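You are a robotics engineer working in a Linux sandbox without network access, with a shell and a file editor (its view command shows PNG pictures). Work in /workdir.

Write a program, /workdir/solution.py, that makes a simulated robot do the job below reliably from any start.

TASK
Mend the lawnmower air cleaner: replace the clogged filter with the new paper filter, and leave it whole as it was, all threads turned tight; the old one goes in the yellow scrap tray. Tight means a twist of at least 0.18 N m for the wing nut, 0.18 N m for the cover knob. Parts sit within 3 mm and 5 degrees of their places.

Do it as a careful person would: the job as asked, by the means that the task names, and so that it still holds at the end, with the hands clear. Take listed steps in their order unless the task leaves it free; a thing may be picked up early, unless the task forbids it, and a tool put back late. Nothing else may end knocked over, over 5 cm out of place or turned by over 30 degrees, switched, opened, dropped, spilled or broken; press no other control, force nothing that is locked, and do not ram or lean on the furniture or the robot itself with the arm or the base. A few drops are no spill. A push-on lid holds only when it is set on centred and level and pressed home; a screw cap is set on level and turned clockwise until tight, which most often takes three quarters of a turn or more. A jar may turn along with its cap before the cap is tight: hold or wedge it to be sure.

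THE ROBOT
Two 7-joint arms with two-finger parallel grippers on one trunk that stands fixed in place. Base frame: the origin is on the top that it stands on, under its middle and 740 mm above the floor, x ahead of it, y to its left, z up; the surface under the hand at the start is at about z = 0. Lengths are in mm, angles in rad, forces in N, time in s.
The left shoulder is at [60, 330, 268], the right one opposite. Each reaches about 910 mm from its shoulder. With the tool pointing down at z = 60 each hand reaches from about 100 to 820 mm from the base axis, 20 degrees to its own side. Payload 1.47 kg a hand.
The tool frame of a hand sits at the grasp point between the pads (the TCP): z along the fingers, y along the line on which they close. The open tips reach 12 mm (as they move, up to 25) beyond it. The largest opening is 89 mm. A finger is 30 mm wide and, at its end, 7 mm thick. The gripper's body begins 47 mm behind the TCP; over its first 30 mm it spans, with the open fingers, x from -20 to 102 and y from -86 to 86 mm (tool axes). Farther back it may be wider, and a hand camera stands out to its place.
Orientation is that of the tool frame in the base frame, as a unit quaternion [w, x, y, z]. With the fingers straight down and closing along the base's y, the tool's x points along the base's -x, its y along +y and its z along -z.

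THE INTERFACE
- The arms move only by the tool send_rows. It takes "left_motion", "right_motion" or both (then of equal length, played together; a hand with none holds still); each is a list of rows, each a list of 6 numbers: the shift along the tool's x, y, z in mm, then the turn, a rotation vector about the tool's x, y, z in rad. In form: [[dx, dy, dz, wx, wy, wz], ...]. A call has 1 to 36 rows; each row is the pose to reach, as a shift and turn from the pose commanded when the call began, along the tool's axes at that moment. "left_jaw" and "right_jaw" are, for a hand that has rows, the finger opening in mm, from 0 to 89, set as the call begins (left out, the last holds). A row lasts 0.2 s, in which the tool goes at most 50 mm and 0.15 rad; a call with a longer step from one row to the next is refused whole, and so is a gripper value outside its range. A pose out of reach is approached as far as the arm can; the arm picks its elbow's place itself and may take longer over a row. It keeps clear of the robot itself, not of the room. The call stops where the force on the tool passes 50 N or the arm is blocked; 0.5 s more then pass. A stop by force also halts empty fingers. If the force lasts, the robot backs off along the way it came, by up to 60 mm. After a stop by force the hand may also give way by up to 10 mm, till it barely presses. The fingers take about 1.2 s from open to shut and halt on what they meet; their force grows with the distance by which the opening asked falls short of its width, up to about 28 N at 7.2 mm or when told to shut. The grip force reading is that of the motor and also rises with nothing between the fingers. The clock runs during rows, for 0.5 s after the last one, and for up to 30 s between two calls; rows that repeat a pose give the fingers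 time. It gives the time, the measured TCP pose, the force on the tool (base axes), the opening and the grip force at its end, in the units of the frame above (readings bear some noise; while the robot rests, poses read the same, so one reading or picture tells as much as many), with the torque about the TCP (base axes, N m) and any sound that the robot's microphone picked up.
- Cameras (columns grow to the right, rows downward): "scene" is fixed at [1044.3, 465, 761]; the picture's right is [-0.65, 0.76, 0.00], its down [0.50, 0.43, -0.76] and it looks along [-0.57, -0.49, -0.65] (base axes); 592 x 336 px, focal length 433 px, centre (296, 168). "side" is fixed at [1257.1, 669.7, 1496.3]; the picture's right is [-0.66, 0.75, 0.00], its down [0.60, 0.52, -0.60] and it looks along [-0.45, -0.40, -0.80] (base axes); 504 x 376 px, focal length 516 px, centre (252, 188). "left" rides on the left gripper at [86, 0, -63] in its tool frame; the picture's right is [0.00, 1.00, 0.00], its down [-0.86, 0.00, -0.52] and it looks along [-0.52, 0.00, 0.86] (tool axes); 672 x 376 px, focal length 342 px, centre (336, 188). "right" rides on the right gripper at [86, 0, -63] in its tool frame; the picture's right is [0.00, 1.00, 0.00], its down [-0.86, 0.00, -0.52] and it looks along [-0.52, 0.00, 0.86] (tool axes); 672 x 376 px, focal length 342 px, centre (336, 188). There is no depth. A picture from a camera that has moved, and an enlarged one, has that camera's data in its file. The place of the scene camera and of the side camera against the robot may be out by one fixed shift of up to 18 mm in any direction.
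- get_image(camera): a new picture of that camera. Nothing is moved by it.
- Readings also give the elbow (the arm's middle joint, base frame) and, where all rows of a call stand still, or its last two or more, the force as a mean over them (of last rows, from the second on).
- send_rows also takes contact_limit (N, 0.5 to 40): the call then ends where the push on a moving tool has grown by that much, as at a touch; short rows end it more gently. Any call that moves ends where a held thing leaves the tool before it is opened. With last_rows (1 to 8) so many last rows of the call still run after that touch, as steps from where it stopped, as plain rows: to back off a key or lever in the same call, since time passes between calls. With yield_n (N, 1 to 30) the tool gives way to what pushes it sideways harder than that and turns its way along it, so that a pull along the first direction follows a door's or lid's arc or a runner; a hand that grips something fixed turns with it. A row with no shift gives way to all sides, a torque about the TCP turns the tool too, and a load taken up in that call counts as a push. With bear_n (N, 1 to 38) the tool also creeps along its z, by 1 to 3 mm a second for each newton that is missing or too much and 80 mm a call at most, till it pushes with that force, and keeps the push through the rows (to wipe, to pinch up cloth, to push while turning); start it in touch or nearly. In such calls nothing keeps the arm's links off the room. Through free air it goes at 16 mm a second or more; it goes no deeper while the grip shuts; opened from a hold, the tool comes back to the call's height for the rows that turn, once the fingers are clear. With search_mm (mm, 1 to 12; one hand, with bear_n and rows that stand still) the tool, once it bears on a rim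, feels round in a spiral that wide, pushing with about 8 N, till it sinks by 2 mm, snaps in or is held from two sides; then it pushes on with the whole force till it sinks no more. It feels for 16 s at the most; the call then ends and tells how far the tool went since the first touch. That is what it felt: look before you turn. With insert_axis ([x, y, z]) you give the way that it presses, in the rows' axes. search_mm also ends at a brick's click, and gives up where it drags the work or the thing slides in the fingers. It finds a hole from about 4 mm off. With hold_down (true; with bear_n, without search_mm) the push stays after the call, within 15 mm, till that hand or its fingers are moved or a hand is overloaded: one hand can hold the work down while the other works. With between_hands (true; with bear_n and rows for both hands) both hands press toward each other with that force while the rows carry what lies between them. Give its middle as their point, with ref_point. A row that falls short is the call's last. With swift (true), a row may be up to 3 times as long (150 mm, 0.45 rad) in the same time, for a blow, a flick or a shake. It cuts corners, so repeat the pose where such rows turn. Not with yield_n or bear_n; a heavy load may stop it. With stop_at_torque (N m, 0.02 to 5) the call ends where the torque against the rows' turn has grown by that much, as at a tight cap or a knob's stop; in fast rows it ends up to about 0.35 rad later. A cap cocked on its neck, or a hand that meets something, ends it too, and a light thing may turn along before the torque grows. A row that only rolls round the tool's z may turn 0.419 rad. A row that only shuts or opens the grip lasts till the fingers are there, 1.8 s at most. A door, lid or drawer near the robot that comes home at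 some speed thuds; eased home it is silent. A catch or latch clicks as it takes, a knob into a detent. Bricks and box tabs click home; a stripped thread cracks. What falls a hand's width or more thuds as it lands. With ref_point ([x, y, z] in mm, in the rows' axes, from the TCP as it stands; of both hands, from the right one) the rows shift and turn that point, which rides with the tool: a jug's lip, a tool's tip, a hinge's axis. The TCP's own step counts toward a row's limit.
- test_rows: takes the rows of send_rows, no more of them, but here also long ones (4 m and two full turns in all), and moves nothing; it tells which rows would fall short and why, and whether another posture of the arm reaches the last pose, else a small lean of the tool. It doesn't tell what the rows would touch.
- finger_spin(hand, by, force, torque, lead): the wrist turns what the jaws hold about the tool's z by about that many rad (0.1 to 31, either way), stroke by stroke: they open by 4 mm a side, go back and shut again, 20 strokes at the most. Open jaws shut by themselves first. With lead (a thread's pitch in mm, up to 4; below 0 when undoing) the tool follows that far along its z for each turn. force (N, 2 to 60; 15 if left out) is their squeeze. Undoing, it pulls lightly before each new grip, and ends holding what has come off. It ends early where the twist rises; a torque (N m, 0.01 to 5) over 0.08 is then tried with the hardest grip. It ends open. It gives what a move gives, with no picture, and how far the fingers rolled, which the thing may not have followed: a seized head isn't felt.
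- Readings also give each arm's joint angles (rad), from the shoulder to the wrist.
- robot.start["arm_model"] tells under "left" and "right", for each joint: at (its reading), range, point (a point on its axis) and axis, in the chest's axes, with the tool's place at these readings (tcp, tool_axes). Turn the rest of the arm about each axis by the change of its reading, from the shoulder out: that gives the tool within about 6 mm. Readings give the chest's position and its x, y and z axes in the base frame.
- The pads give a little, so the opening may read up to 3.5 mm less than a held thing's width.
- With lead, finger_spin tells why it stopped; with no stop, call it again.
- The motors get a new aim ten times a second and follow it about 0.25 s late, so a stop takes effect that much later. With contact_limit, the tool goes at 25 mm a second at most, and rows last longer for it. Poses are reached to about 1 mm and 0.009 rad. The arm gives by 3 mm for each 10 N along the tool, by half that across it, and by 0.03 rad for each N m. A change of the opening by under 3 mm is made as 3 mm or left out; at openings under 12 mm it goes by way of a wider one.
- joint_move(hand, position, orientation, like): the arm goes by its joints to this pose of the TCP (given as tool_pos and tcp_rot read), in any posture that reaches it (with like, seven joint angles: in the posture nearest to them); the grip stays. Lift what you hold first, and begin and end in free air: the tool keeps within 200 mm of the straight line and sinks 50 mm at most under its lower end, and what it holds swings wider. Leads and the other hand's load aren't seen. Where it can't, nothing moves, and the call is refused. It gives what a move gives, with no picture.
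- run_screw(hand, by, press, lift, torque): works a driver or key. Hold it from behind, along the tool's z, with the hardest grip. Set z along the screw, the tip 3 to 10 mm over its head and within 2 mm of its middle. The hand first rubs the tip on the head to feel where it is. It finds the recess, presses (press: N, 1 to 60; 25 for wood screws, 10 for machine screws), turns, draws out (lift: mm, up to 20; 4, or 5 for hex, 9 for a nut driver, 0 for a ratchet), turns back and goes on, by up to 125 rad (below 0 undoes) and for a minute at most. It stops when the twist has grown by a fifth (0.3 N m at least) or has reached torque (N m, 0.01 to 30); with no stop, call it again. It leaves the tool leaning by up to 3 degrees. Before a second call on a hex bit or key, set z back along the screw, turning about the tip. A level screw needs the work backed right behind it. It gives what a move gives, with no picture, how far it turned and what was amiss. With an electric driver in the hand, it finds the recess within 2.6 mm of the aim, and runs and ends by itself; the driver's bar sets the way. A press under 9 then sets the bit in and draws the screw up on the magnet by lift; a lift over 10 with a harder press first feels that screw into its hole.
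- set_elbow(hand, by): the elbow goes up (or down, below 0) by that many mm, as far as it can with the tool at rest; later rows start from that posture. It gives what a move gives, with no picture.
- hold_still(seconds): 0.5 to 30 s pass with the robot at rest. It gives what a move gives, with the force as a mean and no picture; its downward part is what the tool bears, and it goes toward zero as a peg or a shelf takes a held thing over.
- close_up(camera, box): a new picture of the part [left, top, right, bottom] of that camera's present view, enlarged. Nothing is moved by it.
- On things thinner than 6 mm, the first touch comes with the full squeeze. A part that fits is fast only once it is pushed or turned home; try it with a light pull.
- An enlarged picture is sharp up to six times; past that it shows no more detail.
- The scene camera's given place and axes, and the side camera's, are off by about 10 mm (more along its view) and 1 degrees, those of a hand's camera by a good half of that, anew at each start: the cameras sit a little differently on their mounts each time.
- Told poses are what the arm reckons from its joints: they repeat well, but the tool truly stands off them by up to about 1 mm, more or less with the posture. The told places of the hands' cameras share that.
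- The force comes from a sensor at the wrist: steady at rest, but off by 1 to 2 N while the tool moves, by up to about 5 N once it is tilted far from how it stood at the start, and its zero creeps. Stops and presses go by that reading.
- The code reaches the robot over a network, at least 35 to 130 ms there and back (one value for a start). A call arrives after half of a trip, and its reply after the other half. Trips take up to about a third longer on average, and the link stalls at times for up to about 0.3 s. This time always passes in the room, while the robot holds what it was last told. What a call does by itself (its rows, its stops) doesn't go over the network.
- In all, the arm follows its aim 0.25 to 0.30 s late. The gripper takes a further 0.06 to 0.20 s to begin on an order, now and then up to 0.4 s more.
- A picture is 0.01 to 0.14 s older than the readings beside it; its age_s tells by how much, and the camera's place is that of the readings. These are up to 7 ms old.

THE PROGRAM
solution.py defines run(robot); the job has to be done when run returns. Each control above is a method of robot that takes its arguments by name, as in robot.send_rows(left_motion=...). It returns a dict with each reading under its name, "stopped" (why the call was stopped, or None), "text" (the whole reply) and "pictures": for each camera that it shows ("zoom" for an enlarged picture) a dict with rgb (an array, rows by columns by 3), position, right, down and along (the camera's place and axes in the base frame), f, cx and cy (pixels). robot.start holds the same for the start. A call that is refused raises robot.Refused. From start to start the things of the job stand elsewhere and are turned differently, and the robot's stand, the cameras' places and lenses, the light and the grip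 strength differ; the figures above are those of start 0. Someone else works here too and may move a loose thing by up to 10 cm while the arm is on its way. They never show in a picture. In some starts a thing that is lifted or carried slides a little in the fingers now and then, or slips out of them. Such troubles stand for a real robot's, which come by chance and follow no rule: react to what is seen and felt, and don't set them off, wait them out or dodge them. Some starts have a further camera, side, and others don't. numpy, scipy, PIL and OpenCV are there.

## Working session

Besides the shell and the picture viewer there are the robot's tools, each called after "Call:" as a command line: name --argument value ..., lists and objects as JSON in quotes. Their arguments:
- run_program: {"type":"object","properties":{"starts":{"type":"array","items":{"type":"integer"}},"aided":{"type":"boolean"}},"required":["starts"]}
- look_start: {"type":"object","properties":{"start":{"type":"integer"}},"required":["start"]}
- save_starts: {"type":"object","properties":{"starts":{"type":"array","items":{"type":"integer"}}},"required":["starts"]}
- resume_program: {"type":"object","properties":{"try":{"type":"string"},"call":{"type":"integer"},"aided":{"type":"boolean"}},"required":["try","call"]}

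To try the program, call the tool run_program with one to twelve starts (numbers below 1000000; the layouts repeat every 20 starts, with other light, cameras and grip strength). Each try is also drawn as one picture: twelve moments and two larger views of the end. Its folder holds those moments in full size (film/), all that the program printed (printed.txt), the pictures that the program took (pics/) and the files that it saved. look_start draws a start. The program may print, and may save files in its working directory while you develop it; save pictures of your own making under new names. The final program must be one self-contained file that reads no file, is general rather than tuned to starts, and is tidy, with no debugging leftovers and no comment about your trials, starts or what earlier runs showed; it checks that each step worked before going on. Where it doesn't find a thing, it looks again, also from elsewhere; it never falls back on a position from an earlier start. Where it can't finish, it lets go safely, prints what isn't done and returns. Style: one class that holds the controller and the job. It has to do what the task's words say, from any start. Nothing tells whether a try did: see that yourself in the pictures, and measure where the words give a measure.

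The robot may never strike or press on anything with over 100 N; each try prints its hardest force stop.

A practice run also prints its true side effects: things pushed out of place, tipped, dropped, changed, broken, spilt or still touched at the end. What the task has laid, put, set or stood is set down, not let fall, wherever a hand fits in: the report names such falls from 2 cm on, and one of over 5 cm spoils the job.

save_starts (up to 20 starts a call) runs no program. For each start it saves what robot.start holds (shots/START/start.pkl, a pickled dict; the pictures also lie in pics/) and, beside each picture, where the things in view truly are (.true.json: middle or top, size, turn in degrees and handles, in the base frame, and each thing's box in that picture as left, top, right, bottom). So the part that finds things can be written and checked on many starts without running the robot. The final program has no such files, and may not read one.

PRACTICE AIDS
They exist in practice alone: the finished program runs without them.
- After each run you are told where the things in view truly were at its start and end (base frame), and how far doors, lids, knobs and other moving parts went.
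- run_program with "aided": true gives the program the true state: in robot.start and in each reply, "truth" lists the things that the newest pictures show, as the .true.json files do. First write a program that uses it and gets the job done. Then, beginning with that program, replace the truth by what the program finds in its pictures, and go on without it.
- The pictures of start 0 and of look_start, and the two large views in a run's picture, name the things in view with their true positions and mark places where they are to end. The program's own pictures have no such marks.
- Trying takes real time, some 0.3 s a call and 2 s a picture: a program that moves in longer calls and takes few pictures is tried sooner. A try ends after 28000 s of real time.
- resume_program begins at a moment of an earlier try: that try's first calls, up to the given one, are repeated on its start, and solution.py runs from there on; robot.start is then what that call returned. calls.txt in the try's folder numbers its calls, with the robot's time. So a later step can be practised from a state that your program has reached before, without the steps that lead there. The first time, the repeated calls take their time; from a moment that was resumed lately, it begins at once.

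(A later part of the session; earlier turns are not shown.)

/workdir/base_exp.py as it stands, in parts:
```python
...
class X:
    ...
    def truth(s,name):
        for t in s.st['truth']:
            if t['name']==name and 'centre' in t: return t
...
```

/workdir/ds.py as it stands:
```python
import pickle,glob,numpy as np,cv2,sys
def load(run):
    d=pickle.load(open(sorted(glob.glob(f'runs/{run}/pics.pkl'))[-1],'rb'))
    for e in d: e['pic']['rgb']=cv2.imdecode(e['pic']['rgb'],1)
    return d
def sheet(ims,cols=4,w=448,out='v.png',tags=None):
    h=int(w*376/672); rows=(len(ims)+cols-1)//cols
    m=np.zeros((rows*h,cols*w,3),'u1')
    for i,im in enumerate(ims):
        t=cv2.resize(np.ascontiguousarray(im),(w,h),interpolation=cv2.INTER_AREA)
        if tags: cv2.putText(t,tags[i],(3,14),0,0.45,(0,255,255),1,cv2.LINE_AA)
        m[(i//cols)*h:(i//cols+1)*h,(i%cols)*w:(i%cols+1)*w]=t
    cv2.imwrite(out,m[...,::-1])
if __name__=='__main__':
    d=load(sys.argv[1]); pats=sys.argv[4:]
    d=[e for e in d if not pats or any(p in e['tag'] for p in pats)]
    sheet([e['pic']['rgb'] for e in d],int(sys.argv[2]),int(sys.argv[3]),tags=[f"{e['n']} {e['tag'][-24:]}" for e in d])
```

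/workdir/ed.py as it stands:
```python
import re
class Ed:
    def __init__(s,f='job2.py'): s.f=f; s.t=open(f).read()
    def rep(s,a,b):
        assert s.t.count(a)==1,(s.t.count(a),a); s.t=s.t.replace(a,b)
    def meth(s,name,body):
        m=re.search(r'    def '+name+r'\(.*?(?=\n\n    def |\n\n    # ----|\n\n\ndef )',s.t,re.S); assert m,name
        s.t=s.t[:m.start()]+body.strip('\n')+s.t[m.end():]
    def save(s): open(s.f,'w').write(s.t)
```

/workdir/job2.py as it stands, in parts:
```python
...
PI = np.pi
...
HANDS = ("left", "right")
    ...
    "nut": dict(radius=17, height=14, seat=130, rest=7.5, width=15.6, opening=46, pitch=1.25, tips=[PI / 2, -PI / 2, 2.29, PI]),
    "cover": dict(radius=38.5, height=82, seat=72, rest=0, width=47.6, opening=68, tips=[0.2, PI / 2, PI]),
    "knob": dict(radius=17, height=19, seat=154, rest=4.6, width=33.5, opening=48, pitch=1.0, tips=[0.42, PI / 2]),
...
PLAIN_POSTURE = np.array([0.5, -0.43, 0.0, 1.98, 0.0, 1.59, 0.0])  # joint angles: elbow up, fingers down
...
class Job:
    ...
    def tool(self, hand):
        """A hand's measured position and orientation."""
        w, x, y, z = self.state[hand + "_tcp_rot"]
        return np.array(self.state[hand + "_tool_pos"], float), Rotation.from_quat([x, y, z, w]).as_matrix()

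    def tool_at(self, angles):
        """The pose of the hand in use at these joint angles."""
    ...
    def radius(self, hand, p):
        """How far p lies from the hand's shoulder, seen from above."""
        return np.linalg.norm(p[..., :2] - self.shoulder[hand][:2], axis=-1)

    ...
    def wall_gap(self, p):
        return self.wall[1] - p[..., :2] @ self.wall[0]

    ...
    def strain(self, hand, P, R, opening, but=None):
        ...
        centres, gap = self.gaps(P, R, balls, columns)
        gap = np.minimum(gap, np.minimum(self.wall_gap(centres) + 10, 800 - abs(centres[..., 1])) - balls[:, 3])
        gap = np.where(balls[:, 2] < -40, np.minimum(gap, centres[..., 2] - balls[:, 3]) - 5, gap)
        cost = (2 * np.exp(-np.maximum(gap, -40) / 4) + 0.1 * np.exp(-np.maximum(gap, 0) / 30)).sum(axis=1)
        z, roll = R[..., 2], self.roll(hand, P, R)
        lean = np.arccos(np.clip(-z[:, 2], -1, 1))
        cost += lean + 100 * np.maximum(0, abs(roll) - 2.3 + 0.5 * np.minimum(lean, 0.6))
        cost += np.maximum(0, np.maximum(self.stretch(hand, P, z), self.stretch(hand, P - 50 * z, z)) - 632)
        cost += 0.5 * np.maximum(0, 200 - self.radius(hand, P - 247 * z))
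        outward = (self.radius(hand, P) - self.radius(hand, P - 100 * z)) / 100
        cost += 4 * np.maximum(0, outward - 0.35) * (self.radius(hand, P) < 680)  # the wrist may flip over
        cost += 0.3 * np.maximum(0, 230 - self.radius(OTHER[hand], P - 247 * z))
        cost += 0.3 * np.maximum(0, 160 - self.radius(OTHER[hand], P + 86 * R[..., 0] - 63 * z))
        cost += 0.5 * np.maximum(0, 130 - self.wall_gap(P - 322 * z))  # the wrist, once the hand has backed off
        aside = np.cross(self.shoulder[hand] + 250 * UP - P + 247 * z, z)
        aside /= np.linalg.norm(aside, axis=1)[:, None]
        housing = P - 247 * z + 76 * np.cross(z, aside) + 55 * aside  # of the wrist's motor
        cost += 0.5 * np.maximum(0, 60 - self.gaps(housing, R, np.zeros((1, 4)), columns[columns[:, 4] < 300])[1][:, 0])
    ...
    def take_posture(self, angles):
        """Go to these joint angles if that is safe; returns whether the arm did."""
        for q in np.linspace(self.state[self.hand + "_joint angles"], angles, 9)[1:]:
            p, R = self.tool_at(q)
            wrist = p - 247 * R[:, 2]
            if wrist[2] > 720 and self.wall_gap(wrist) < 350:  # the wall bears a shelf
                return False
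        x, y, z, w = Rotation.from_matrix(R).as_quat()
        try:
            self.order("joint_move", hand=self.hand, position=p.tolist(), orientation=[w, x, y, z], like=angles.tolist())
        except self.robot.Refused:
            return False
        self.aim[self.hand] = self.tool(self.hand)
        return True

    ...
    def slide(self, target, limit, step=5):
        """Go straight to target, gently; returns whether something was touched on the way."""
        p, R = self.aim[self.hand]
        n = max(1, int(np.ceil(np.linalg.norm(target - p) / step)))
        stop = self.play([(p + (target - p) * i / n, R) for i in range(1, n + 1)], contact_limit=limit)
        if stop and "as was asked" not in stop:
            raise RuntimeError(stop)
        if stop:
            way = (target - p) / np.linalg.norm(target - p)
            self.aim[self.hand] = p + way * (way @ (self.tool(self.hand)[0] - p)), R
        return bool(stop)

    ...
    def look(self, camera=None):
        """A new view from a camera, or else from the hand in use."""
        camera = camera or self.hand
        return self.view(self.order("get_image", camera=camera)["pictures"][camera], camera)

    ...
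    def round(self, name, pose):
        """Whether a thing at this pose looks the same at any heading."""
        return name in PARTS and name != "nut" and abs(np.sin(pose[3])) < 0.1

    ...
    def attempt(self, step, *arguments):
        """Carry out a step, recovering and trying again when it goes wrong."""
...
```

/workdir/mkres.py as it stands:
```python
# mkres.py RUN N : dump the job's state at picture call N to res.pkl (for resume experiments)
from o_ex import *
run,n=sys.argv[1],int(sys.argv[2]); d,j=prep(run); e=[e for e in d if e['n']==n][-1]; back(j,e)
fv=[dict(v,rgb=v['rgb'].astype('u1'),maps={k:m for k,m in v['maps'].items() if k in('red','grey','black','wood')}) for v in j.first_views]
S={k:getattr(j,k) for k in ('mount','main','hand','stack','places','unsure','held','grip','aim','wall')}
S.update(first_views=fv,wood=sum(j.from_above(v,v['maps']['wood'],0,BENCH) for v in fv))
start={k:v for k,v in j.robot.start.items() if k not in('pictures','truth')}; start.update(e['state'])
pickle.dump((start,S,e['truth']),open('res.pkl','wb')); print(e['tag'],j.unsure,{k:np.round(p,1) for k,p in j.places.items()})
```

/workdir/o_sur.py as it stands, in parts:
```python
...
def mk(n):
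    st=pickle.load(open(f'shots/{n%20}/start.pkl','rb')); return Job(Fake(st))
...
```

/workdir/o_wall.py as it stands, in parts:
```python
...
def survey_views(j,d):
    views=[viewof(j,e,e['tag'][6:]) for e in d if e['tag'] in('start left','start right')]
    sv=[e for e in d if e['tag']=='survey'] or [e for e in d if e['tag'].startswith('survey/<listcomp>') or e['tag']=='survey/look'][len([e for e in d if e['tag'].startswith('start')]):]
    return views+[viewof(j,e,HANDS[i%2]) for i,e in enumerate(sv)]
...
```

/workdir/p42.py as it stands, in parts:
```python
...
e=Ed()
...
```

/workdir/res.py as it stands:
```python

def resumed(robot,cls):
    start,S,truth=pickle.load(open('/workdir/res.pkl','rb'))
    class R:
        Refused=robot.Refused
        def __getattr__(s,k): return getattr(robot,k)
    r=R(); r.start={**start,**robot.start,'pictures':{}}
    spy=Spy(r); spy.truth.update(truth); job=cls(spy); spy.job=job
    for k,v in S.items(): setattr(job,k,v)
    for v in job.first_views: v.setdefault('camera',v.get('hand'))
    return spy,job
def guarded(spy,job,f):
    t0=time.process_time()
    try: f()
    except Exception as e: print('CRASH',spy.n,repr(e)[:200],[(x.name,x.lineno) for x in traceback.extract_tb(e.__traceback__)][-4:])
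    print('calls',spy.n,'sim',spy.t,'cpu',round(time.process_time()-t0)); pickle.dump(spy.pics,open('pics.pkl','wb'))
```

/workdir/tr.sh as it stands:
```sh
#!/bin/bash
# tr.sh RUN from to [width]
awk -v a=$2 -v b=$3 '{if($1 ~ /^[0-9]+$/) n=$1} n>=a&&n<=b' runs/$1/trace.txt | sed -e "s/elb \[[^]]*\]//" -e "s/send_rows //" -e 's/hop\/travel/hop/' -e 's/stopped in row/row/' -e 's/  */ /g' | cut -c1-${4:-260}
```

Call:
run_program --starts '[505,316,420,425,435,432]' --aided true

```text
start 505: the program ran to its end; ended at 2894 s after 2039 calls; force stops 1, the hardest at 77 N; side effects: none; picture: runs/072_start505/film.png
truly, at the start (base frame, mm): mower carburettor middle [605.0, -64.0, 84.0], turned -160.0 degrees; paper filter middle [408.0, 71.0, 26.0], turned 61.0 degrees; air filter cover middle [605.0, -64.0, 113.0], turned -160.0 degrees; cover knob middle [605.0, -64.0, 163.0], turned -160.0 degrees; yellow scrap tray top [820.0, -108.0, 4.0], turned 180.0 degrees
truly, at the end (base frame, mm): mower carburettor middle [605.0, -64.0, 84.0], turned -160.0 degrees; paper filter middle [605.0, -65.0, 104.0], turned 41.0 degrees; air filter cover middle [605.0, -65.0, 113.0], turned -94.0 degrees; cover knob middle [605.0, -64.0, 164.0], turned 36.0 degrees; clogged filter middle [820.0, -109.0, 30.0], turned -101.0 degrees; yellow scrap tray top [820.0, -108.0, 4.0], turned 180.0 degrees; leaflet middle [704.0, -318.0, 133.0], turned 170.0 degrees; yellow scrap tray middle [820.0, -108.0, 18.0], turned 180.0 degrees; pliers middle [800.0, 202.0, 8.0], turned 178.0 degrees
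The nut is tight at 0.44 N m.
   SLID cover [ 2.  0. 47.] [ -79. -174.  234.] w 27.2 call 309 616.6 view_carburettor/look_at_stud/hop/travel
  at call 309 fit/put_on_stud/view_carburettor/look_at_stud/hop/travel Trouble: the cover slipped out of the fingers.
   SLID cover [ -79. -174.  234.] [-118. -234.  242.] w 0.0 call 310 617.5 recover/recover/jaws
   SLID cover [15. -0. 19.] [37. -1. 43.] w 76.8 call 359 680.6 fetch/pick/lift/travel
   SLID cover [37. -1. 43.] [19. -2. 53.] w 76.0 call 362 682.8 fetch/set_down/hop/travel
  at call 363 fit/fetch/set_down/hop/travel Trouble: the cover slipped out of the fingers.
   SLID cover [19. -2. 53.] [-2. 35. 58.] w 6.4 call 364 685.4 recover/recover/jaws
   MOVED cover [240. -69. 108.] -> [312.   6.  43.] 128 call 367 recover/recover/jaws
  at call 657 fit/fetch/pick/hop/travel Trouble: stopped in row 1 (right hand): the arm was blocked (forearm on something outside); the commanded pose is now the measured one.
   MOVED cover [312.   5.  43.] -> [324.  19.  43.] 128 call 864 fetch/pick/shut/jaws
  at call 864 fit/fetch/pick/shut Trouble: the grip missed the cover.
  at call 1107 fit/fetch/examine Trouble: the cover is nowhere to be seen.
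   MOVED cover [324.  19.  43.] -> [319.  65.  39.] 90 call 1760 fetch/pick/shut/jaws
  at call 1760 fit/fetch/pick/shut Trouble: the grip missed the cover.
  at call 1807 fit/fetch/set_down/first_in_reach/mind_wrist/go_home Trouble: the arm found no way back to a plain posture.
   SLID cover [ 0.  0. 48.] [ 1.  0. 54.] w 47.2 call 1872 2602.4 fit/put_on_stud/travel
  at call 1879 fit/put_on_stud Trouble: the cover did not go down onto its seat.
   MOVED knob [ 431. -140.   10.] -> [ 411. -200.   10.] 0 call 1949 fetch/pick/hop/travel
   MOVED knob [ 411. -200.   10.] -> [ 406. -216.   10.] 0 call 1950 fetch/pick/locate/look
   MOVED knob [ 406. -216.   10.] -> [ 402. -227.   10.] 0 call 1951 fetch/pick/first_in_reach/reaches
The knob is tight at 0.39 N m.
The new filter is fitted, both threads are tight and the old filter is in the tray.
main right calls 2005 sim 2893.8 cpu 168

start 316: the program ran to its end; ended at 696 s after 332 calls; force stops 0; side effects: none; picture: runs/072_start316/film.png
truly, at the start (base frame, mm): mower carburettor middle [207.0, 41.0, 84.0], turned -180.0 degrees; paper filter middle [260.0, -195.0, 26.0], turned -152.0 degrees; air filter cover middle [207.0, 41.0, 113.0], turned -180.0 degrees; cover knob middle [207.0, 41.0, 163.0], turned -180.0 degrees; yellow scrap tray top [515.0, 150.0, 4.0], turned -135.0 degrees; leaflet middle [564.0, -156.0, 133.0], turned -135.0 degrees; yellow scrap tray middle [515.0, 150.0, 18.0], turned -135.0 degrees; pliers middle [282.0, 355.0, 8.0], turned -137.0 degrees
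truly, at the end (base frame, mm): mower carburettor middle [207.0, 41.0, 84.0], turned -180.0 degrees; paper filter middle [207.0, 41.0, 104.0], turned -128.0 degrees; air filter cover middle [207.0, 41.0, 113.0], turned -179.0 degrees; cover knob middle [207.0, 41.0, 164.0], turned 15.0 degrees; clogged filter middle [510.0, 146.0, 30.0], turned -127.0 degrees; yellow scrap tray top [515.0, 150.0, 4.0], turned -135.0 degrees; yellow scrap tray middle [515.0, 150.0, 18.0], turned -135.0 degrees; pliers middle [282.0, 355.0, 8.0], turned -137.0 degrees
   MOVED new filter [ 260. -195.   26.] -> [ 250. -208.   26.] 0 call 167 fetch/pick/hop/travel
   MOVED new filter [ 250. -208.   26.] -> [ 241. -221.   26.] 0 call 168 fetch/pick/locate/look
   MOVED new filter [ 241. -221.   26.] -> [ 220. -249.   26.] 0 call 169 fetch/pick/first_in_reach/reaches
   MOVED new filter [ 220. -249.   26.] -> [ 207. -266.   26.] 0 call 170 fetch/pick/hop/travel
The nut is tight at 0.39 N m.
The knob is tight at 0.35 N m.
The new filter is fitted, both threads are tight and the old filter is in the tray.
main right calls 332 sim 695.6 cpu 36

start 420: the program ran to its end; ended at 758 s after 411 calls; force stops 0; side effects: none; picture: runs/072_start420/film.png
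truly, at the start (base frame, mm): mower carburettor middle [591.0, -50.0, 84.0], turned 177.0 degrees; paper filter middle [389.0, 72.0, 26.0], turned -1.0 degrees; air filter cover middle [591.0, -50.0, 113.0], turned 177.0 degrees; cover knob middle [591.0, -50.0, 163.0], turned 177.0 degrees; yellow scrap tray top [820.0, -108.0, 4.0], turned 180.0 degrees; leaflet middle [600.0, -311.0, 133.0], turned -178.0 degrees
truly, at the end (base frame, mm): mower carburettor middle [592.0, -50.0, 84.0], turned 177.0 degrees; paper filter middle [591.0, -50.0, 104.0], turned -41.0 degrees; air filter cover middle [592.0, -50.0, 113.0], turned 177.0 degrees; cover knob middle [592.0, -50.0, 164.0], turned 14.0 degrees; clogged filter middle [820.0, -107.0, 30.0], turned 157.0 degrees; yellow scrap tray top [820.0, -108.0, 4.0], turned -180.0 degrees; leaflet middle [600.0, -311.0, 133.0], turned -178.0 degrees; yellow scrap tray middle [820.0, -108.0, 18.0], turned -180.0 degrees; pliers middle [800.0, 202.0, 8.0], turned 178.0 degrees
   SLID cover [-1.  0. 47.] [-2.  0. 53.] w 47.2 call 101 205.5 remove/set_down/hop/travel
   MOVED nut [300.  10.   7.] -> [221.  13.   7.] 0 call 248 fetch/pick/locate/look
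   MOVED nut [221.  13.   7.] -> [207.  13.   7.] 0 call 249 fetch/pick/first_in_reach/reaches
The nut is tight at 0.38 N m.
The knob is tight at 0.34 N m.
The new filter is fitted, both threads are tight and the old filter is in the tray.
main right calls 411 sim 757.9 cpu 35

start 425: the program ran to its end; ended at 761 s after 398 calls; force stops 0; side effects: none; picture: runs/072_start425/film.png
truly, at the start (base frame, mm): mower carburettor middle [605.0, -64.0, 84.0], turned -160.0 degrees; paper filter middle [408.0, 71.0, 26.0], turned 61.0 degrees; air filter cover middle [605.0, -64.0, 113.0], turned -160.0 degrees; cover knob middle [605.0, -64.0, 163.0], turned -160.0 degrees; yellow scrap tray top [820.0, -108.0, 4.0], turned 180.0 degrees
truly, at the end (base frame, mm): mower carburettor middle [605.0, -64.0, 84.0], turned -160.0 degrees; paper filter middle [605.0, -65.0, 104.0], turned 29.0 degrees; air filter cover middle [605.0, -64.0, 113.0], turned -164.0 degrees; cover knob middle [605.0, -64.0, 164.0], turned 37.0 degrees; clogged filter middle [821.0, -109.0, 30.0], turned -101.0 degrees; yellow scrap tray top [820.0, -108.0, 4.0], turned 180.0 degrees; leaflet middle [704.0, -318.0, 133.0], turned 170.0 degrees; yellow scrap tray middle [820.0, -108.0, 18.0], turned 180.0 degrees; pliers middle [800.0, 202.0, 8.0], turned 178.0 degrees
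   SLID new filter [-2.  1. 27.] [-1.  1. 30.] w 53.9 call 225 429.4 view_carburettor/look_at_stud/hop/travel
The nut is tight at 0.36 N m.
The knob is tight at 0.36 N m.
The new filter is fitted, both threads are tight and the old filter is in the tray.
main right calls 398 sim 760.9 cpu 35

start 435: the program ran to its end; ended at 693 s after 328 calls; force stops 0; side effects: none; picture: runs/072_start435/film.png
truly, at the start (base frame, mm): mower carburettor middle [301.0, 45.0, 84.0], turned -149.0 degrees; paper filter middle [222.0, -199.0, 26.0], turned -179.0 degrees; air filter cover middle [301.0, 45.0, 113.0], turned -149.0 degrees; cover knob middle [301.0, 45.0, 163.0], turned -149.0 degrees; yellow scrap tray top [515.0, 150.0, 4.0], turned -135.0 degrees; leaflet middle [592.0, -81.0, 133.0], turned -140.0 degrees; yellow scrap tray middle [515.0, 150.0, 18.0], turned -135.0 degrees; pliers middle [282.0, 355.0, 8.0], turned -137.0 degrees
truly, at the end (base frame, mm): mower carburettor middle [302.0, 43.0, 84.0], turned -148.0 degrees; paper filter middle [302.0, 43.0, 104.0], turned 161.0 degrees; air filter cover middle [302.0, 42.0, 113.0], turned -144.0 degrees; cover knob middle [302.0, 43.0, 164.0], turned 47.0 degrees; clogged filter middle [516.0, 151.0, 30.0], turned -80.0 degrees; yellow scrap tray top [515.0, 150.0, 4.0], turned -135.0 degrees; yellow scrap tray middle [515.0, 150.0, 18.0], turned -135.0 degrees; leaflet middle [592.0, -81.0, 133.0], turned -140.0 degrees; pliers middle [282.0, 355.0, 8.0], turned -137.0 degrees
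The nut is tight at 0.42 N m.
   SLID cover [-1.  0. 47.] [-26.  56. 178.] w 23.9 call 246 533.4 view_carburettor/look_at_stud/hop/travel
  at call 246 fit/put_on_stud/view_carburettor/look_at_stud/hop/travel Trouble: the cover slipped out of the fingers.
The knob is tight at 0.39 N m.
The new filter is fitted, both threads are tight and the old filter is in the tray.
main right calls 328 sim 693.2 cpu 39

start 432: the program ran to its end; ended at 670 s after 304 calls; force stops 0; side effects: none; picture: runs/072_start432/film.png
truly, at the start (base frame, mm): mower carburettor middle [228.0, 14.0, 84.0], turned -164.0 degrees; paper filter middle [248.0, -196.0, 26.0], turned -171.0 degrees; air filter cover middle [228.0, 14.0, 113.0], turned -164.0 degrees; cover knob middle [228.0, 14.0, 163.0], turned -164.0 degrees; yellow scrap tray top [515.0, 150.0, 4.0], turned -135.0 degrees; yellow scrap tray middle [515.0, 150.0, 18.0], turned -135.0 degrees; leaflet middle [627.0, -33.0, 133.0], turned -130.0 degrees; pliers middle [282.0, 355.0, 8.0], turned -137.0 degrees
truly, at the end (base frame, mm): mower carburettor middle [228.0, 14.0, 84.0], turned -164.0 degrees; paper filter middle [227.0, 14.0, 104.0], turned 172.0 degrees; air filter cover middle [227.0, 14.0, 113.0], turned -163.0 degrees; cover knob middle [228.0, 14.0, 164.0], turned 22.0 degrees; yellow scrap tray top [515.0, 150.0, 4.0], turned -135.0 degrees; yellow scrap tray middle [515.0, 150.0, 18.0], turned -135.0 degrees; leaflet middle [627.0, -33.0, 133.0], turned -130.0 degrees
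   SLID old filter [-0.  1. 31.] [-1. -0. 37.] w 54.0 call 158 364.2 scrap/set_down/hop/travel
The nut is tight at 0.37 N m.
The knob is tight at 0.32 N m.
The new filter is fitted, both threads are tight and the old filter is in the tray.
main right calls 304 sim 669.6 cpu 33
```

```bash
cd /workdir; grep -n "leant\|passed\|blocked\|force on the tool pass\|over 50\|REFUSED" runs/072_start505/trace.txt | sed -e 's/  */ /g' | cut -c1-420 | head -20; python - <<'EOF'
import ds,numpy as np
d=ds.load('072_start505')
es=[e for e in d if 364<e['n']<440 and 'look_around' in e['tag']][:4]
print([e['n'] for e in es]); ds.sheet([e['pic']['rgb'] for e in es],2,600)
EOF
./tr.sh 072_start505 345 372 260
```

```text
750:656 1059.1 send_rows r fetch/pick/hop/travel [236.3 -38.4 402.9] lean 1.01 q [ 0.4 0.8 -0. ] elb [-219. -382. 357.] F [0.7, -0.1, -0.5] Tz 0.06 w 67.6 None stopped in row 1 (right hand): the arm was blocked (forearm on something outside); the commanded pose is now the measured one ['the right forearm leant on something, up to 169 N']
751:657 1060.1 send_rows r fetch/pick/hop/travel [241.7 -41.8 403. ] lean 1.0 q [ 0.4 0.8 -0.1] elb [-218. -381. 362.] F [0.6, 0.1, -0.4] Tz 0.03 w 67.6 None stopped in row 2 (right hand): the arm was blocked (forearm on something outside); the commanded pose is now the measured one ['the right forearm leant on something, up to 33 N']
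752:TROUBLE stopped in row 1 (right hand): the arm was blocked (forearm on something outside); the commanded pose is now the measured one
1572:1369 1957.2 joint_move r first_in_reach/mind_wrist/go_home/take_posture [281.5 -54.9 355. ] lean 0.72 q [ 0.9 1.2 -1. ] elb [-125. -367. 498.] F [1.4, -0.4, -0.9] Tz 0.16 w 68.0 None stopped (right hand): the arm was blocked; the commanded pose is now the measured one ['the right forearm leant on something, up to 15 N']
2059:REFUSED joint_move first_in_reach/mind_wrist/go_home/take_posture it found no way there; nothing moved
2060:REFUSED joint_move first_in_reach/mind_wrist/go_home/take_posture it found no way there; nothing moved
2061:REFUSED joint_move first_in_reach/mind_wrist/go_home/take_posture it found no way there; nothing moved
2062:REFUSED joint_move first_in_reach/mind_wrist/go_home/take_posture it found no way there; nothing moved
2063:REFUSED joint_move first_in_reach/mind_wrist/go_home/take_posture it found no way there; nothing moved
2064:REFUSED joint_move first_in_reach/mind_wrist/go_home/take_posture it found no way there; nothing moved
2065:REFUSED joint_move first_in_reach/mind_wrist/go_home/take_posture it found no way there; nothing moved
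2067:REFUSED joint_move first_in_reach/mind_wrist/go_home/take_posture it found no way there; nothing moved
2068:REFUSED joint_move first_in_reach/mind_wrist/go_home/take_posture it found no way there; nothing moved
2069:1806 2509.9 joint_move r first_in_reach/mind_wrist/go_home/take_posture [ 523.1 -229. 325.6] lean 1.13 q [ 1.3 1.6 -1.6] elb [ 109. -290. 559.] F [1.7, 0.4, -1.8] Tz 0.25 w 47.2 cover in-hand [25. -0. 46.] tilt 97 yaw -27.0 stopped (right hand): the force on the tool passed its limit at 77 N (the readings are from after the stop); the commanded pose is now the measured on ['the right wrist leant on something, up
2070:REFUSED joint_move first_in_reach/mind_wrist/go_home/take_posture it found no way there; nothing moved
2071:REFUSED joint_move first_in_reach/mind_wrist/go_home/take_posture it found no way there; nothing moved
2072:REFUSED joint_move first_in_reach/mind_wrist/go_home/take_posture it found no way there; nothing moved
2073:REFUSED joint_move first_in_reach/mind_wrist/go_home/take_posture it found no way there; nothing moved
2074:REFUSED joint_move first_in_reach/mind_wrist/go_home/take_posture it found no way there; nothing moved
2075:REFUSED joint_move first_in_reach/mind_wrist/go_home/take_posture it found no way there; nothing moved
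[383, 391, 397]
345 659.3 r examine/look_around/hop [136.4 -23.6 160.4] lean 0.0 q [ 0.9 1.4 -1.3] F [0.3, 0.0, -0.3] Tz 0.01 w 88.8 None 
346 get_image fit/examine/look_around/look taken
 NOTE cover 0.50 0.28 d[ 0.5 -0.9] h0/-70.0 tip3.1 z0 | 0.50 0.28 d[ 0.5 -0.9] h0/-70.0 tip3.1 z0 | 0.43 0.07 d[7.1 0.1] h9/-70.0 tip0.2 z0 | 0.42 0.07 d[ 7.5 -1.8] h13/-70.0 tip0.2 z0 | 0.42 0.08 d[-5.3 -5. ] h214/-70.0 tip0.2 z0 | 0.42 0.08 d[-5.3 -5. ] h205
347 test_rows fetch/pick/first_in_reach/reaches every row is in reach
348 663.8 r fetch/pick/hop [144.8 -30. 160.2] lean 0.14 q [ 1. 1.5 -1. ] F [0.3, 0.1, -0.3] Tz 0.02 w 88.8 None 
349 665.3 r fetch/pick/hop [153.4 -36.8 159.6] lean 0.31 q [ 1.1 1.6 -0.6] F [0.2, 0.1, -0.3] Tz 0.02 w 88.8 None 
350 666.8 r fetch/pick/hop [162.6 -44.4 159.9] lean 0.48 q [ 1.1 1.7 -0.3] F [0.3, 0.0, -0.5] Tz 0.02 w 88.8 None 
351 668.2 r fetch/pick/hop [171.3 -51.8 159.8] lean 0.65 q [1.1 1.8 0.1] F [0.6, 0.0, -0.7] Tz 0.03 w 88.8 None 
352 669.9 r fetch/pick/hop [177. -56.4 144.9] lean 0.75 q [1.1 1.8 0.3] F [0.4, 0.0, -0.6] Tz 0.03 w 88.8 None 
353 671.0 r fetch/pick/hop [176.7 -56.3 98.1] lean 0.75 q [1.2 1.7 0.2] F [0.3, 0.0, -0.5] Tz 0.03 w 88.8 None 
354 get_image fetch/pick/locate/look taken
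 NOTE cover 0.65 0.25 d[-0.5 -0.8] h0/-70.0 tip3.1 z0 | 0.65 0.25 d[-0.5 -0.7] h0/-70.0 tip3.1 z0
355 672.1 r fit/fetch/pick/travel [176.7 -56.3 97.9] lean 0.75 q [1.2 1.7 0.2] F [0.4, 0.0, -0.6] Tz 0.04 w 88.8 None 
356 676.0 r fit/fetch/pick/slide [148.4 -44.8 64.5] lean 0.75 q [1.3 1.6 0.2] F [0.5, 0.0, -0.5] Tz 0.03 w 88.8 None 
357 678.0 r fetch/pick/shut/jaws [148.2 -45.2 64.8] lean 0.75 q [1.3 1.6 0.2] F [0.6, 0.2, -0.1] Tz 0.04 w 76.8 None 
358 679.1 r pick/lift/<genexpr>/slide [154. -47.3 72.3] lean 0.75 q [1.3 1.6 0.2] F [0.2, 0.1, -1.3] Tz 0.04 w 76.8 cover in-hand [15. -0. 19.] tilt 180 yaw -70.0 
359 680.6 r fetch/pick/lift/travel [176.1 -56.8 97.9] lean 0.75 q [1.2 1.7 0.2] F [0.4, -0.1, -0.3] Tz 0.01 w 76.8 cover in-hand [37. -1. 43.] tilt 179 yaw -71.0 
360 test_rows fetch/set_down/first_in_reach/reaches every row is in reach
361 test_rows fetch/set_down/hop/reaches every row is in reach
362 682.8 r fetch/set_down/hop [233.7 -45.9 99.8] lean 0.37 q [1.1 1.6 0.6] F [-1.3, -0.4, 4.8] Tz -0.01 w 76.0 cover in-hand [19. -2. 53.] tilt 172 yaw -79.0 
363 684.5 r fetch/set_down/hop [258. -41.5 97.9] lean 0.23 q [0.8 1.3 0.9] F [-0.2, 0.4, -0.1] Tz 0.01 w 40.8 cover row 3 (right hand): the held thing left the tool; the commanded pose is now the measured one 
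TROUBLE the cover slipped out of the fingers
364 685.4 r recover/recover/jaws [258.1 -41.5 97.6] lean 0.23 q [0.8 1.3 0.9] F [0.4, 0.1, -0.3] Tz 0.01 w 6.4 cover in-hand [-2. 35. 58.] tilt 167 yaw -79.0 
365 690.0 hold_still r recover/recover [258.1 -41.5 97.7] lean 0.23 q [0.8 1.3 0.9] F [0.4, 0.1, -0.2] Tz 0.0 w 6.4 cover in-hand [-2. 35. 58.] tilt 167 yaw -79.0 
366 693.1 r recover/recover [265.6 -30.3 156.1] lean 0.23 q [0.7 1.4 0.9] F [0.3, -0.1, -0.9] Tz 0.01 w 6.4 None 
367 694.8 r recover/recover/jaws [265.6 -30.3 156. ] lean 0.23 q [0.7 1.4 0.9] F [0.2, -0.1, -0.2] Tz 0.0 w 46.0 None 
 MOVED cover [240. -69. 108.] [312. 6. 43.]
368 get_image fit/examine/look taken
 NOTE cover 0.60 0.09 d[-3.5 -2.6] h236/-64.0 tip1.6 z0 | 0.57 0.10 d[-2.4 -3.7] h245/-64.0 tip1.6 z0 | 0.43 0.08 d[6.2 2.5] h364/-64.0 tip0.2 z0 | 0.43 0.08 d[5.6 0.5] h30/-64.0 tip1.6 z0
369 696.8 r view_carburettor/look_at_stud/hop [287.5 -33. 227.5] lean 0.22 q [0.6 1.5 0.8] F [0.6, 0.1, -0.3] Tz 0.01 w 46.0 None 
370 699.1 r view_carburettor/look_at_stud/hop [459.2 -54. 228.1] lean 0.1 q [0.4 1.3 0.3] F [0.2, 0.1, -0.3] Tz 0.01 w 46.0 None 
371 701.4 r view_carburettor/look_at_stud/hop [594.3 -72.4 228.1] lean 0.0 q [ 0.6 1.4 -0.3] F [0.2, 0.3, -0.2] Tz 0.01 w 46.0 None 
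372 get_image on_stud/view_carburettor/look_at_stud/look taken
 NOTE carburettor 0.27 0.25 d[-18.8 -10.5] h199/-160.0 tip0.0 z0 | 0.24 0.28 d[ 2. -3.4] h199/-160.0 tip0.0 z0
 NOTE cover -1.00 0.12 d[294. -71.6] h199/-64.0 tip0.0 z104
```

View /workdir/v.png

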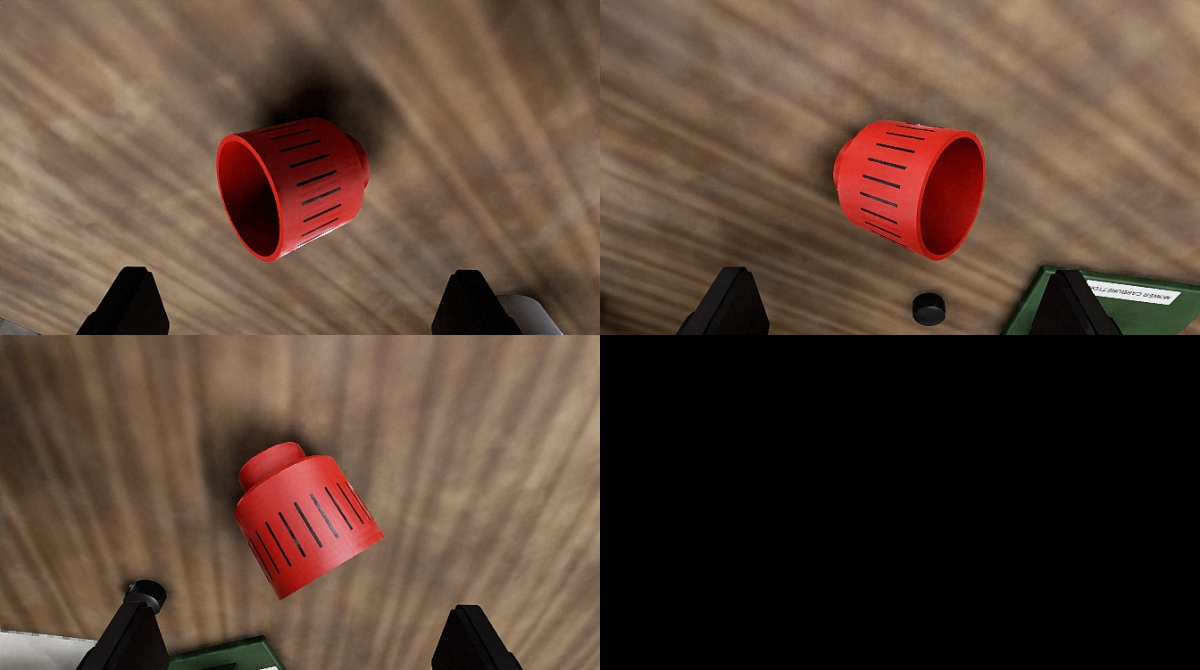

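```bash
cd /workdir && awk '{if($1 ~ /^[0-9]+$/) n=$1} n>=625&&n<=662' runs/072_start505/trace.txt | sed -e "s/send_rows //" -e 's/hop\/travel/hop/' -e 's/ F \[.*Tz [-0-9.]*//' -e 's/  */ /g' | cut -c1-230; echo; awk '{if($1 ~ /^[0-9]+$/) n=$1} n>=1788&&n<=1812' runs/072_start505/trace.txt | grep -v REFUSED | sed -e "s/send_rows //" -e 's/hop\/travel/hop/' -e 's/ F \[.*Tz [-0-9.]*//' -e 's/  */ /g' | cut -c1-330; grep "NOTE wall" runs/072_start505/trace.txt
```

```text
625 1008.5 r use/stow/hop [413.6 90.1 399.5] lean 0.0 q [ 0.4 1.8 -1.8] elb [ 108. -170. 515.] w 88.8 None 
626 1010.8 r use/stow/hop [463.6 -62.1 400.3] lean 0.0 q [ 0.2 1.6 -1.7] elb [ 98. -258. 554.] w 88.8 None 
627 1012.2 set_elbow r stow/hop/mind_elbow [463.7 -62.3 400.1] lean 0.0 q [ 0.5 1.7 -1.9] elb [ 77. -188. 529.] w 88.8 None 
628 1013.8 r use/stow/hop [ 513.7 -217.1 400.1] lean 0.0 q [ 0.4 1.7 -1.8] elb [ 105. -211. 537.] w 88.8 None 
629 1015.0 set_elbow r stow/hop/mind_elbow [ 513.7 -216.6 399.9] lean 0.0 q [ 0.6 1.8 -2. ] elb [ 117. -168. 511.] w 88.8 None 
630 1016.6 r use/stow/hop [ 520.6 -236.4 400. ] lean 0.0 q [ 0.6 1.8 -2. ] elb [ 125. -174. 513.] w 88.8 None 
631 test_rows sightings/<genexpr>/tour/reaches every row is in reach
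632 1024.7 l <genexpr>/tour/hop [244.4 20.9 399.2] lean 0.01 q [-0. 1.6 -1.3] elb [ 37. 381. 560.] w 88.8 None 
633 1026.8 l <genexpr>/tour/hop [233.1 -32.2 320.1] lean 0.0 q [-0. 1.4 -1.6] elb [ 51. 354. 565.] w 88.8 None 
634 get_image sightings/<genexpr>/tour/look taken
 NOTE cover 0.03 0.09 d[294.3 -50.8] h322/-64.0 tip1.6 z12 | 0.02 0.04 d[259.2 -35.5] h97/-64.0 tip0.2 z12 | 0.02 0.04 d[250.2 -39.2] h140/-64.0 tip0.2 z12 | -0.00 0.03 d[256.6 -51.6] h325/-64.0 tip0.2 z12
635 test_rows sightings/<genexpr>/tour/reaches every row is in reach
636 1029.3 l <genexpr>/tour/hop [232.7 -32.2 319.8] lean 0.0 q [ 0. 1.4 -0. ] elb [ 40. 349. 564.] w 88.8 None 
637 get_image sightings/<genexpr>/tour/look taken
638 test_rows sightings/<genexpr>/tour/reaches every row is in reach
639 1031.5 l <genexpr>/tour/hop [232.3 -32.3 320. ] lean 0.0 q [0.1 1.4 1.5] elb [ 26. 341. 563.] w 88.8 None 
640 get_image sightings/<genexpr>/tour/look taken
 NOTE cover 0.26 0.12 d[-3.9 -4.8] h60/-64.0 tip0.2 z0 | 0.26 0.10 d[-5.5 -1.7] h0/-64.0 tip0.0 z0 | 0.26 0.09 d[-1.7 -2.4] h175/-64.0 tip0.2 z0 | 0.25 0.12 d[-4.3 -4.7] h282/-64.0 tip0.2 z0
 NOTE cover 0.10 0.09 d[ -99.9 -461.5] h343/-64.0 tip1.6 z0 | 0.11 0.05 d[-120.6 -453.7] h259/-64.0 tip1.6 z0 | 0.09 0.06 d[-124.5 -458.3] h4/-64.0 tip1.6 z0 | 0.02 0.04 d[-103.7 -464. ] h64/-64.0 tip0.2 z0
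 NOTE cover 0.10 0.05 d[ -51.2 -453.8] h249/-64.0 tip1.6 z0 | 0.09 0.05 d[ -51.7 -452.8] h265/-64.0 tip1.6 z0 | 0.08 0.05 d[ -57.8 -458.3] h4/-64.0 tip1.6 z0 | -0.01 0.05 d[ -40. -470.5] h153/-64.0 tip1.6 z0
641 test_rows examine/look_around/first_in_reach/reaches every row is in reach
642 1035.3 l examine/look_around/hop [324.9 15.9 159.9] lean 0.0 q [0. 0.9 1.6] elb [ 69. 310. 565.] w 88.8 None 
643 get_image fetch/examine/look_around/look taken
644 test_rows examine/look_around/first_in_reach/reaches every row is in reach
645 1040.9 l examine/look_around/hop [296. -20.1 160.4] lean 0.0 q [ 0. 0.9 -1.1] elb [ 75. 302. 564.] w 88.8 None 
646 get_image fetch/examine/look_around/look taken
647 test_rows examine/look_around/first_in_reach/reaches every row is in reach
648 1043.7 l examine/look_around/hop [285.4 0.3 159.7] lean 0.01 q [ 0. 0.9 -2.2] elb [ 61. 320. 566.] w 88.8 None 
649 get_image fetch/examine/look_around/look taken
 NOTE cover 0.44 0.08 d[-0.9 -0.5] h215/-64.0 tip1.6 z0 | 0.44 0.08 d[-0.7 -0.6] h215/-64.0 tip1.6 z0 | 0.40 0.08 d[ 0.7 -3.2] h0/-64.0 tip0.0 z0 | 0.39 0.07 d[-0.3 -1.5] h83/-64.0 tip0.2 z0 | 0.39 0.07 d[1.3 3.1] h67/-64.0 tip0.2
650 1051.2 l use/stow/hop [387.1 666.7 401.6] lean 0.0 q [-0. 1.6 -2. ] elb [ 95. 368. 561.] w 88.8 None 
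651 1052.2 set_elbow l fit/fetch/use/stow [387.2 666.1 401.2] lean 0.01 q [-0. 1.6 -2. ] elb [ 95. 368. 561.] w 88.8 None ['left hand out of reach, approached as far as the arm can: row 1']
652 test_rows fetch/pick/first_in_reach/reaches every row is in reach
653 1053.9 r fetch/pick/hop [ 449.8 -187.2 399.9] lean 0.23 q [ 0.9 1.7 -1.7] elb [ 22. -110. 465.] w 67.6 None 
654 1055.7 r fetch/pick/hop [ 351.1 -118.6 399.4] lean 0.6 q [ 1. 1.6 -1.2] elb [-120. -109. 354.] w 67.6 None 
655 1057.4 r fetch/pick/hop [232.7 -35.2 399.8] lean 1.0 q [ 1.1 1.3 -0.6] elb [-208. -218. 203.] w 67.6 None 
656 1059.1 r fetch/pick/hop [236.3 -38.4 402.9] lean 1.01 q [ 0.4 0.8 -0. ] elb [-219. -382. 357.] w 67.6 None stopped in row 1 (right hand): the arm was blocked (forearm on something outside); the commanded pose is now the measur
657 1060.1 r fetch/pick/hop [241.7 -41.8 403. ] lean 1.0 q [ 0.4 0.8 -0.1] elb [-218. -381. 362.] w 67.6 None stopped in row 2 (right hand): the arm was blocked (forearm on something outside); the commanded pose is now the measure
TROUBLE stopped in row 1 (right hand): the arm was blocked (forearm on something outside); the commanded pose is now the measured one
658 test_rows fetch/pick/first_in_reach/reaches every row is in reach
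659 test_rows fetch/pick/hop/reaches every row is in reach
660 1062.1 r fetch/pick/hop [239.8 -23.9 402.7] lean 0.71 q [ 0.3 1.1 -0. ] elb [-191. -328. 428.] w 67.6 None 
661 1063.5 r fetch/pick/hop [240. -24.1 261.7] lean 0.72 q [0.5 0.9 0.1] elb [-204. -346. 404.] w 67.6 None 
662 1065.3 r fetch/pick/hop [240.8 -24.2 101.7] lean 0.71 q [0.5 0.3 0.4] elb [-167. -296. 458.] w 67.6 None 

1788 2479.7 r examine/look_around/hop [331.4 2.2 159.7] lean 0.0 q [1.1 1.5 1.1] elb [-83. -98. 389.] w 88.8 None 
1789 2481.0 r examine/look_around/hop [333.2 -0.8 160. ] lean 0.0 q [1.2 1.6 1.4] elb [-82. -92. 376.] w 88.8 None 
1790 get_image fetch/examine/look_around/look taken
 NOTE cover 0.81 0.34 d[0.5 0. ] h262/-8.0 tip1.6 z0 | 0.81 0.34 d[ 0.5 -0. ] h262/-8.0 tip1.6 z0 | 0.35 0.07 d[5.9 3.1] h28/-8.0 tip0.2 z0 | 0.34 0.09 d[ 9.5 10.3] h0/-8.0 tip0.0 z0 | 0.31 0.07 d[-1.4 -4.6] h40/-8.0 tip1.6 z0 | 0.31 0.08 d[-6.3 4.1] h167/-8.0 tip0.2 z0 | 0.30 0.08 d[-0.6 -2.8] h250/-8.0 tip0.2 z0 | 0.30 0.07 d[
1791 test_rows fetch/pick/first_in_reach/reaches every row is in reach
1792 2484.5 r fetch/pick/hop [329.3 -4.2 160.1] lean 0.13 q [1.2 1.5 0.9] elb [ -95. -111. 396.] w 68.0 None 
1793 2486.0 r fetch/pick/hop [324.8 -7.6 160.4] lean 0.31 q [1.3 1.3 0.3] elb [-107. -135. 419.] w 68.0 None 
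1794 2487.5 r fetch/pick/hop [320.2 -11.1 159.9] lean 0.5 q [ 1.5 1.3 -0.3] elb [-116. -155. 432.] w 68.0 None 
1795 2489.0 r fetch/pick/hop [315.3 -14.9 160.4] lean 0.68 q [ 1.7 1.3 -1. ] elb [-120. -168. 442.] w 68.0 None 
1796 2490.4 r fetch/pick/hop [310. -18.6 160.4] lean 0.85 q [ 1.9 1.3 -1.6] elb [-122. -171. 442.] w 68.0 None 
1797 2491.9 r fetch/pick/hop [307.4 -20.7 138.2] lean 0.95 q [ 2.1 1.4 -2.1] elb [-108. -159. 444.] w 68.0 None 
1798 2493.0 r fetch/pick/hop [306.8 -20.1 71. ] lean 0.95 q [ 2.3 1.4 -2.3] elb [ -60. -130. 452.] w 68.0 None 
1799 2493.9 r fit/fetch/pick/travel [306.9 -20.5 71.2] lean 0.95 q [ 2.3 1.4 -2.3] elb [ -61. -130. 452.] w 68.0 None 
1800 2497.6 r fit/fetch/pick/slide [312.9 15.3 45.5] lean 0.95 q [ 2.4 1.4 -2.3] elb [ -47. -113. 442.] w 68.0 None 
1801 2499.6 r fetch/pick/shut/jaws [312.6 15.2 45. ] lean 0.95 q [ 2.4 1.4 -2.3] elb [ -47. -114. 442.] w 47.2 None 
1802 2500.7 r pick/lift/<genexpr>/slide [311.1 7.2 51.4] lean 0.95 q [ 2.4 1.4 -2.3] elb [ -50. -118. 446.] w 47.2 cover in-hand [24. -1. 46.] tilt 90 yaw -8.0 
1803 2502.2 r fetch/pick/lift/travel [306.9 -20.9 71.4] lean 0.95 q [ 2.3 1.4 -2.3] elb [ -60. -132. 455.] w 47.2 cover in-hand [24. -0. 46.] tilt 90 yaw -8.0 
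1804 2505.1 r set_down/first_in_reach/mind_wrist/go_home [307.3 -22. 330. ] lean 0.95 q [ 1.6 1.6 -1.6] elb [-144. -183. 428.] w 47.2 cover in-hand [24. -1. 46.] tilt 90 yaw -8.0 
1805 2507.8 joint_move r first_in_reach/mind_wrist/go_home/take_posture [502.2 -77.7 337.2] lean 0.68 q [ 1.5 1.6 -1.6] elb [ 30. -107. 463.] w 47.2 cover in-hand [25. -1. 46.] tilt 75 yaw -10.0 
1806 2509.9 joint_move r first_in_reach/mind_wrist/go_home/take_posture [ 523.1 -229. 325.6] lean 1.13 q [ 1.3 1.6 -1.6] elb [ 109. -290. 559.] w 47.2 cover in-hand [25. -0. 46.] tilt 97 yaw -27.0 stopped (right hand): the force on the tool passed its limit at 77 N (the readings are from after the stop); the commanded pose is no
1807 2515.3 joint_move r first_in_reach/mind_wrist/go_home/take_posture [398.1 27.7 399.5] lean 1.31 q [ 1.3 1.6 -0.7] elb [ 109. -318. 561.] w 47.2 cover in-hand [24. -0. 45.] tilt 88 yaw -9.0 
TROUBLE the arm found no way back to a plain posture
1808 2516.3 r recover/recover/jaws [398. 27.5 399.1] lean 1.31 q [ 1.3 1.6 -0.7] elb [ 109. -318. 561.] w 47.2 cover in-hand [24. -1. 46.] tilt 88 yaw -9.0 
1809 test_rows recover/set_down/first_in_reach/reaches every row is in reach
1810 test_rows recover/set_down/hop/reaches every row is in reach
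1811 2517.8 set_elbow r set_down/hop/mind_elbow [398.1 27.5 399.1] lean 1.31 q [ 1.3 1.6 -0.7] elb [ 109. -318. 561.] w 47.2 cover in-hand [25. -1. 45.] tilt 88 yaw -9.0 ['right hand out of reach, approached as far as the arm can: row 1']
1812 2518.8 set_elbow r set_down/hop/mind_elbow [398.1 27.5 399.1] lean 1.31 q [ 1.3 1.6 -0.7] elb [ 109. -318. 561.] w 47.2 cover in-hand [25. -1. 45.] tilt 88 yaw -9.0 ['right hand out of reach, approached as far as the arm can: row 1']
   NOTE wall (array([ 6.13510104e-04, -9.99999812e-01]), np.float64(486.21306522640754))
   NOTE wall (array([ 0.01074369, -0.99994228]), np.float64(482.66066935420326))
```

```bash
cd /workdir && cat > p44.py <<'EOF'
from ed import Ed
e=Ed()
e.rep("tips=[0.2, PI / 2, PI])","tips=[0.2, PI / 2, 2.23, PI])")
e.rep('''        cost += 0.5 * np.maximum(0, 200 - self.radius(hand, P - 247 * z))
''','''        nearest = 285 if self.wall_gap(self.shoulder[hand]) < 250 else 200  # a wrist drawn in sends the elbow backward
        cost += 0.5 * np.maximum(0, nearest - self.radius(hand, P - 247 * z))
''')
e.rep('''        for q in np.linspace(self.state[self.hand + "_joint angles"], angles, 9)[1:]:
            p, R = self.tool_at(q)
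            wrist = p - 247 * R[:, 2]
            if wrist[2] > 720 and self.wall_gap(wrist) < 350:  # the wall bears a shelf
                return False
''','''        p, R = self.aim[self.hand]
        least = min(160, self.wall_gap(p - 290 * R[:, 2]) - 10)
        for q in np.linspace(self.state[self.hand + "_joint angles"], angles, 9)[1:]:
            p, R = self.tool_at(q)
            wrist = p - 290 * R[:, 2]
            if self.wall_gap(wrist) < (350 if wrist[2] > 760 else least):  # high up, the wall bears a shelf
                return False
''')
e.save()
EOF
python p44.py && python - <<'EOF'
from o_wall import *
j=mk(5); 
for h in HANDS:
    j.hand=h; p,R=j.tool_at(PLAIN_POSTURE); print(h,p.round(),R[:,2].round(2))
t=open('o_wall.py').read()
t=t.replace("""[e for e in d if e['tag'].startswith('survey/<listcomp>') or e['tag']=='survey/look'][len([e for e in d if e['tag'].startswith('start')]):]""","""[e for e in d if e['tag']=='survey/look'][len([e for e in d if e['tag'].startswith('start')]):]""")
open('o_wall.py','w').write(t)
d=ds.load('072_start505'); print([(e['n'],e['tag']) for e in d if 340<e['n']<400])
EOF
sed -n 364,372p runs/072_start505/calls.txt; python mkres.py 072_start505 368; cat > x9.py <<'EOF'

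def run(robot):
    spy,j=resumed(robot,Watched)
    j.aim={h:j.tool(h) for h in HANDS}
    def f():
        j.attempt(j.fit,'cover'); j.look(); print(spy.truth['cover']['centre'],spy.truth['cover']['tilt'])
    guarded(spy,j,f)
EOF
cat job2.py dbg2.py res.py x9.py > solution.py
```

```text
left [361. 166. 394.] [ 0. -0. -1.]
right [ 361. -166.  394.] [ 0.  0. -1.]
[(346, 'fit/examine/look_around/look'), (354, 'fetch/pick/locate/look'), (368, 'fit/examine/look'), (372, 'on_stud/view_carburettor/look_at_stud/look'), (379, 'sightings/<genexpr>/tour/look'), (383, 'fit/examine/look_around/look'), (391, 'fit/examine/look_around/look'), (397, 'fit/examine/look_around/look')]
364 685.4 s send_rows
365 690.0 s hold_still
366 693.1 s send_rows
367 694.8 s send_rows
368 695.0 s get_image
369 696.8 s send_rows
370 699.1 s send_rows
371 701.4 s send_rows
372 701.5 s get_image
fit/examine/look {'cover': array([258. , -41.5,  97.9])} {'leaflet': array([ 696.7, -341.2,   -3.3,    0. ,    0. ]), 'carburettor': array([605.6, -66.3,   3.5,   0. ,   0. ]), 'tray': array([ 820. , -108.2,   -0. ,    0. ,    0. ]), 'knob': array([ 431.8, -141. ,   -2.1,    0. ,    0. ]), 'old filter': array([ 820.1, -109.3,   -1.8,    0. ,    4. ])}
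```

Call:
resume_program --try "072_start505" --call 368 --aided true

```text
start 505: the program ran to its end; ended at 1029 s after 241 calls; force stops 0; side effects: none; picture: runs/073_start505/film.png
truly, at the start (base frame, mm): mower carburettor middle [605.0, -64.0, 84.0], turned -160.0 degrees; paper filter middle [408.0, 71.0, 26.0], turned 61.0 degrees; air filter cover middle [605.0, -64.0, 113.0], turned -160.0 degrees; cover knob middle [605.0, -64.0, 163.0], turned -160.0 degrees; yellow scrap tray top [820.0, -108.0, 4.0], turned 180.0 degrees
truly, at the end (base frame, mm): mower carburettor middle [605.0, -64.0, 84.0], turned -160.0 degrees; paper filter middle [605.0, -65.0, 104.0], turned 41.0 degrees; air filter cover middle [605.0, -64.0, 113.0], turned -60.0 degrees; cover knob middle [402.0, -227.0, 10.0], turned 43.0 degrees; clogged filter middle [820.0, -109.0, 30.0], turned -101.0 degrees; yellow scrap tray top [820.0, -108.0, 4.0], turned 180.0 degrees; leaflet middle [704.0, -318.0, 133.0], turned 170.0 degrees; yellow scrap tray middle [820.0, -108.0, 18.0], turned 180.0 degrees; pliers middle [800.0, 202.0, 8.0], turned 178.0 degrees
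   SLID cover [-20.   1.  -0.] [-27.   0.  17.] w 76.0 call 52 760.7 fetch/pick/lift/travel
   SLID cover [-27.   0.  17.] [-40. -29.  45.] w 88.8 call 60 772.9 fit/fetch/set_down/jaws
  at call 96 fit/fetch/pick/shut Trouble: the grip missed the cover.
  at call 136 fit/fetch/pick/shut Trouble: the grip missed the cover.
   MOVED knob [ 431. -140.   10.] -> [ 402. -227.   10.] 0 call 175 fit/fetch/pick/slide
[605.0, -64.0, 113.0] 0
calls 241 sim 1028.2 cpu 22
```

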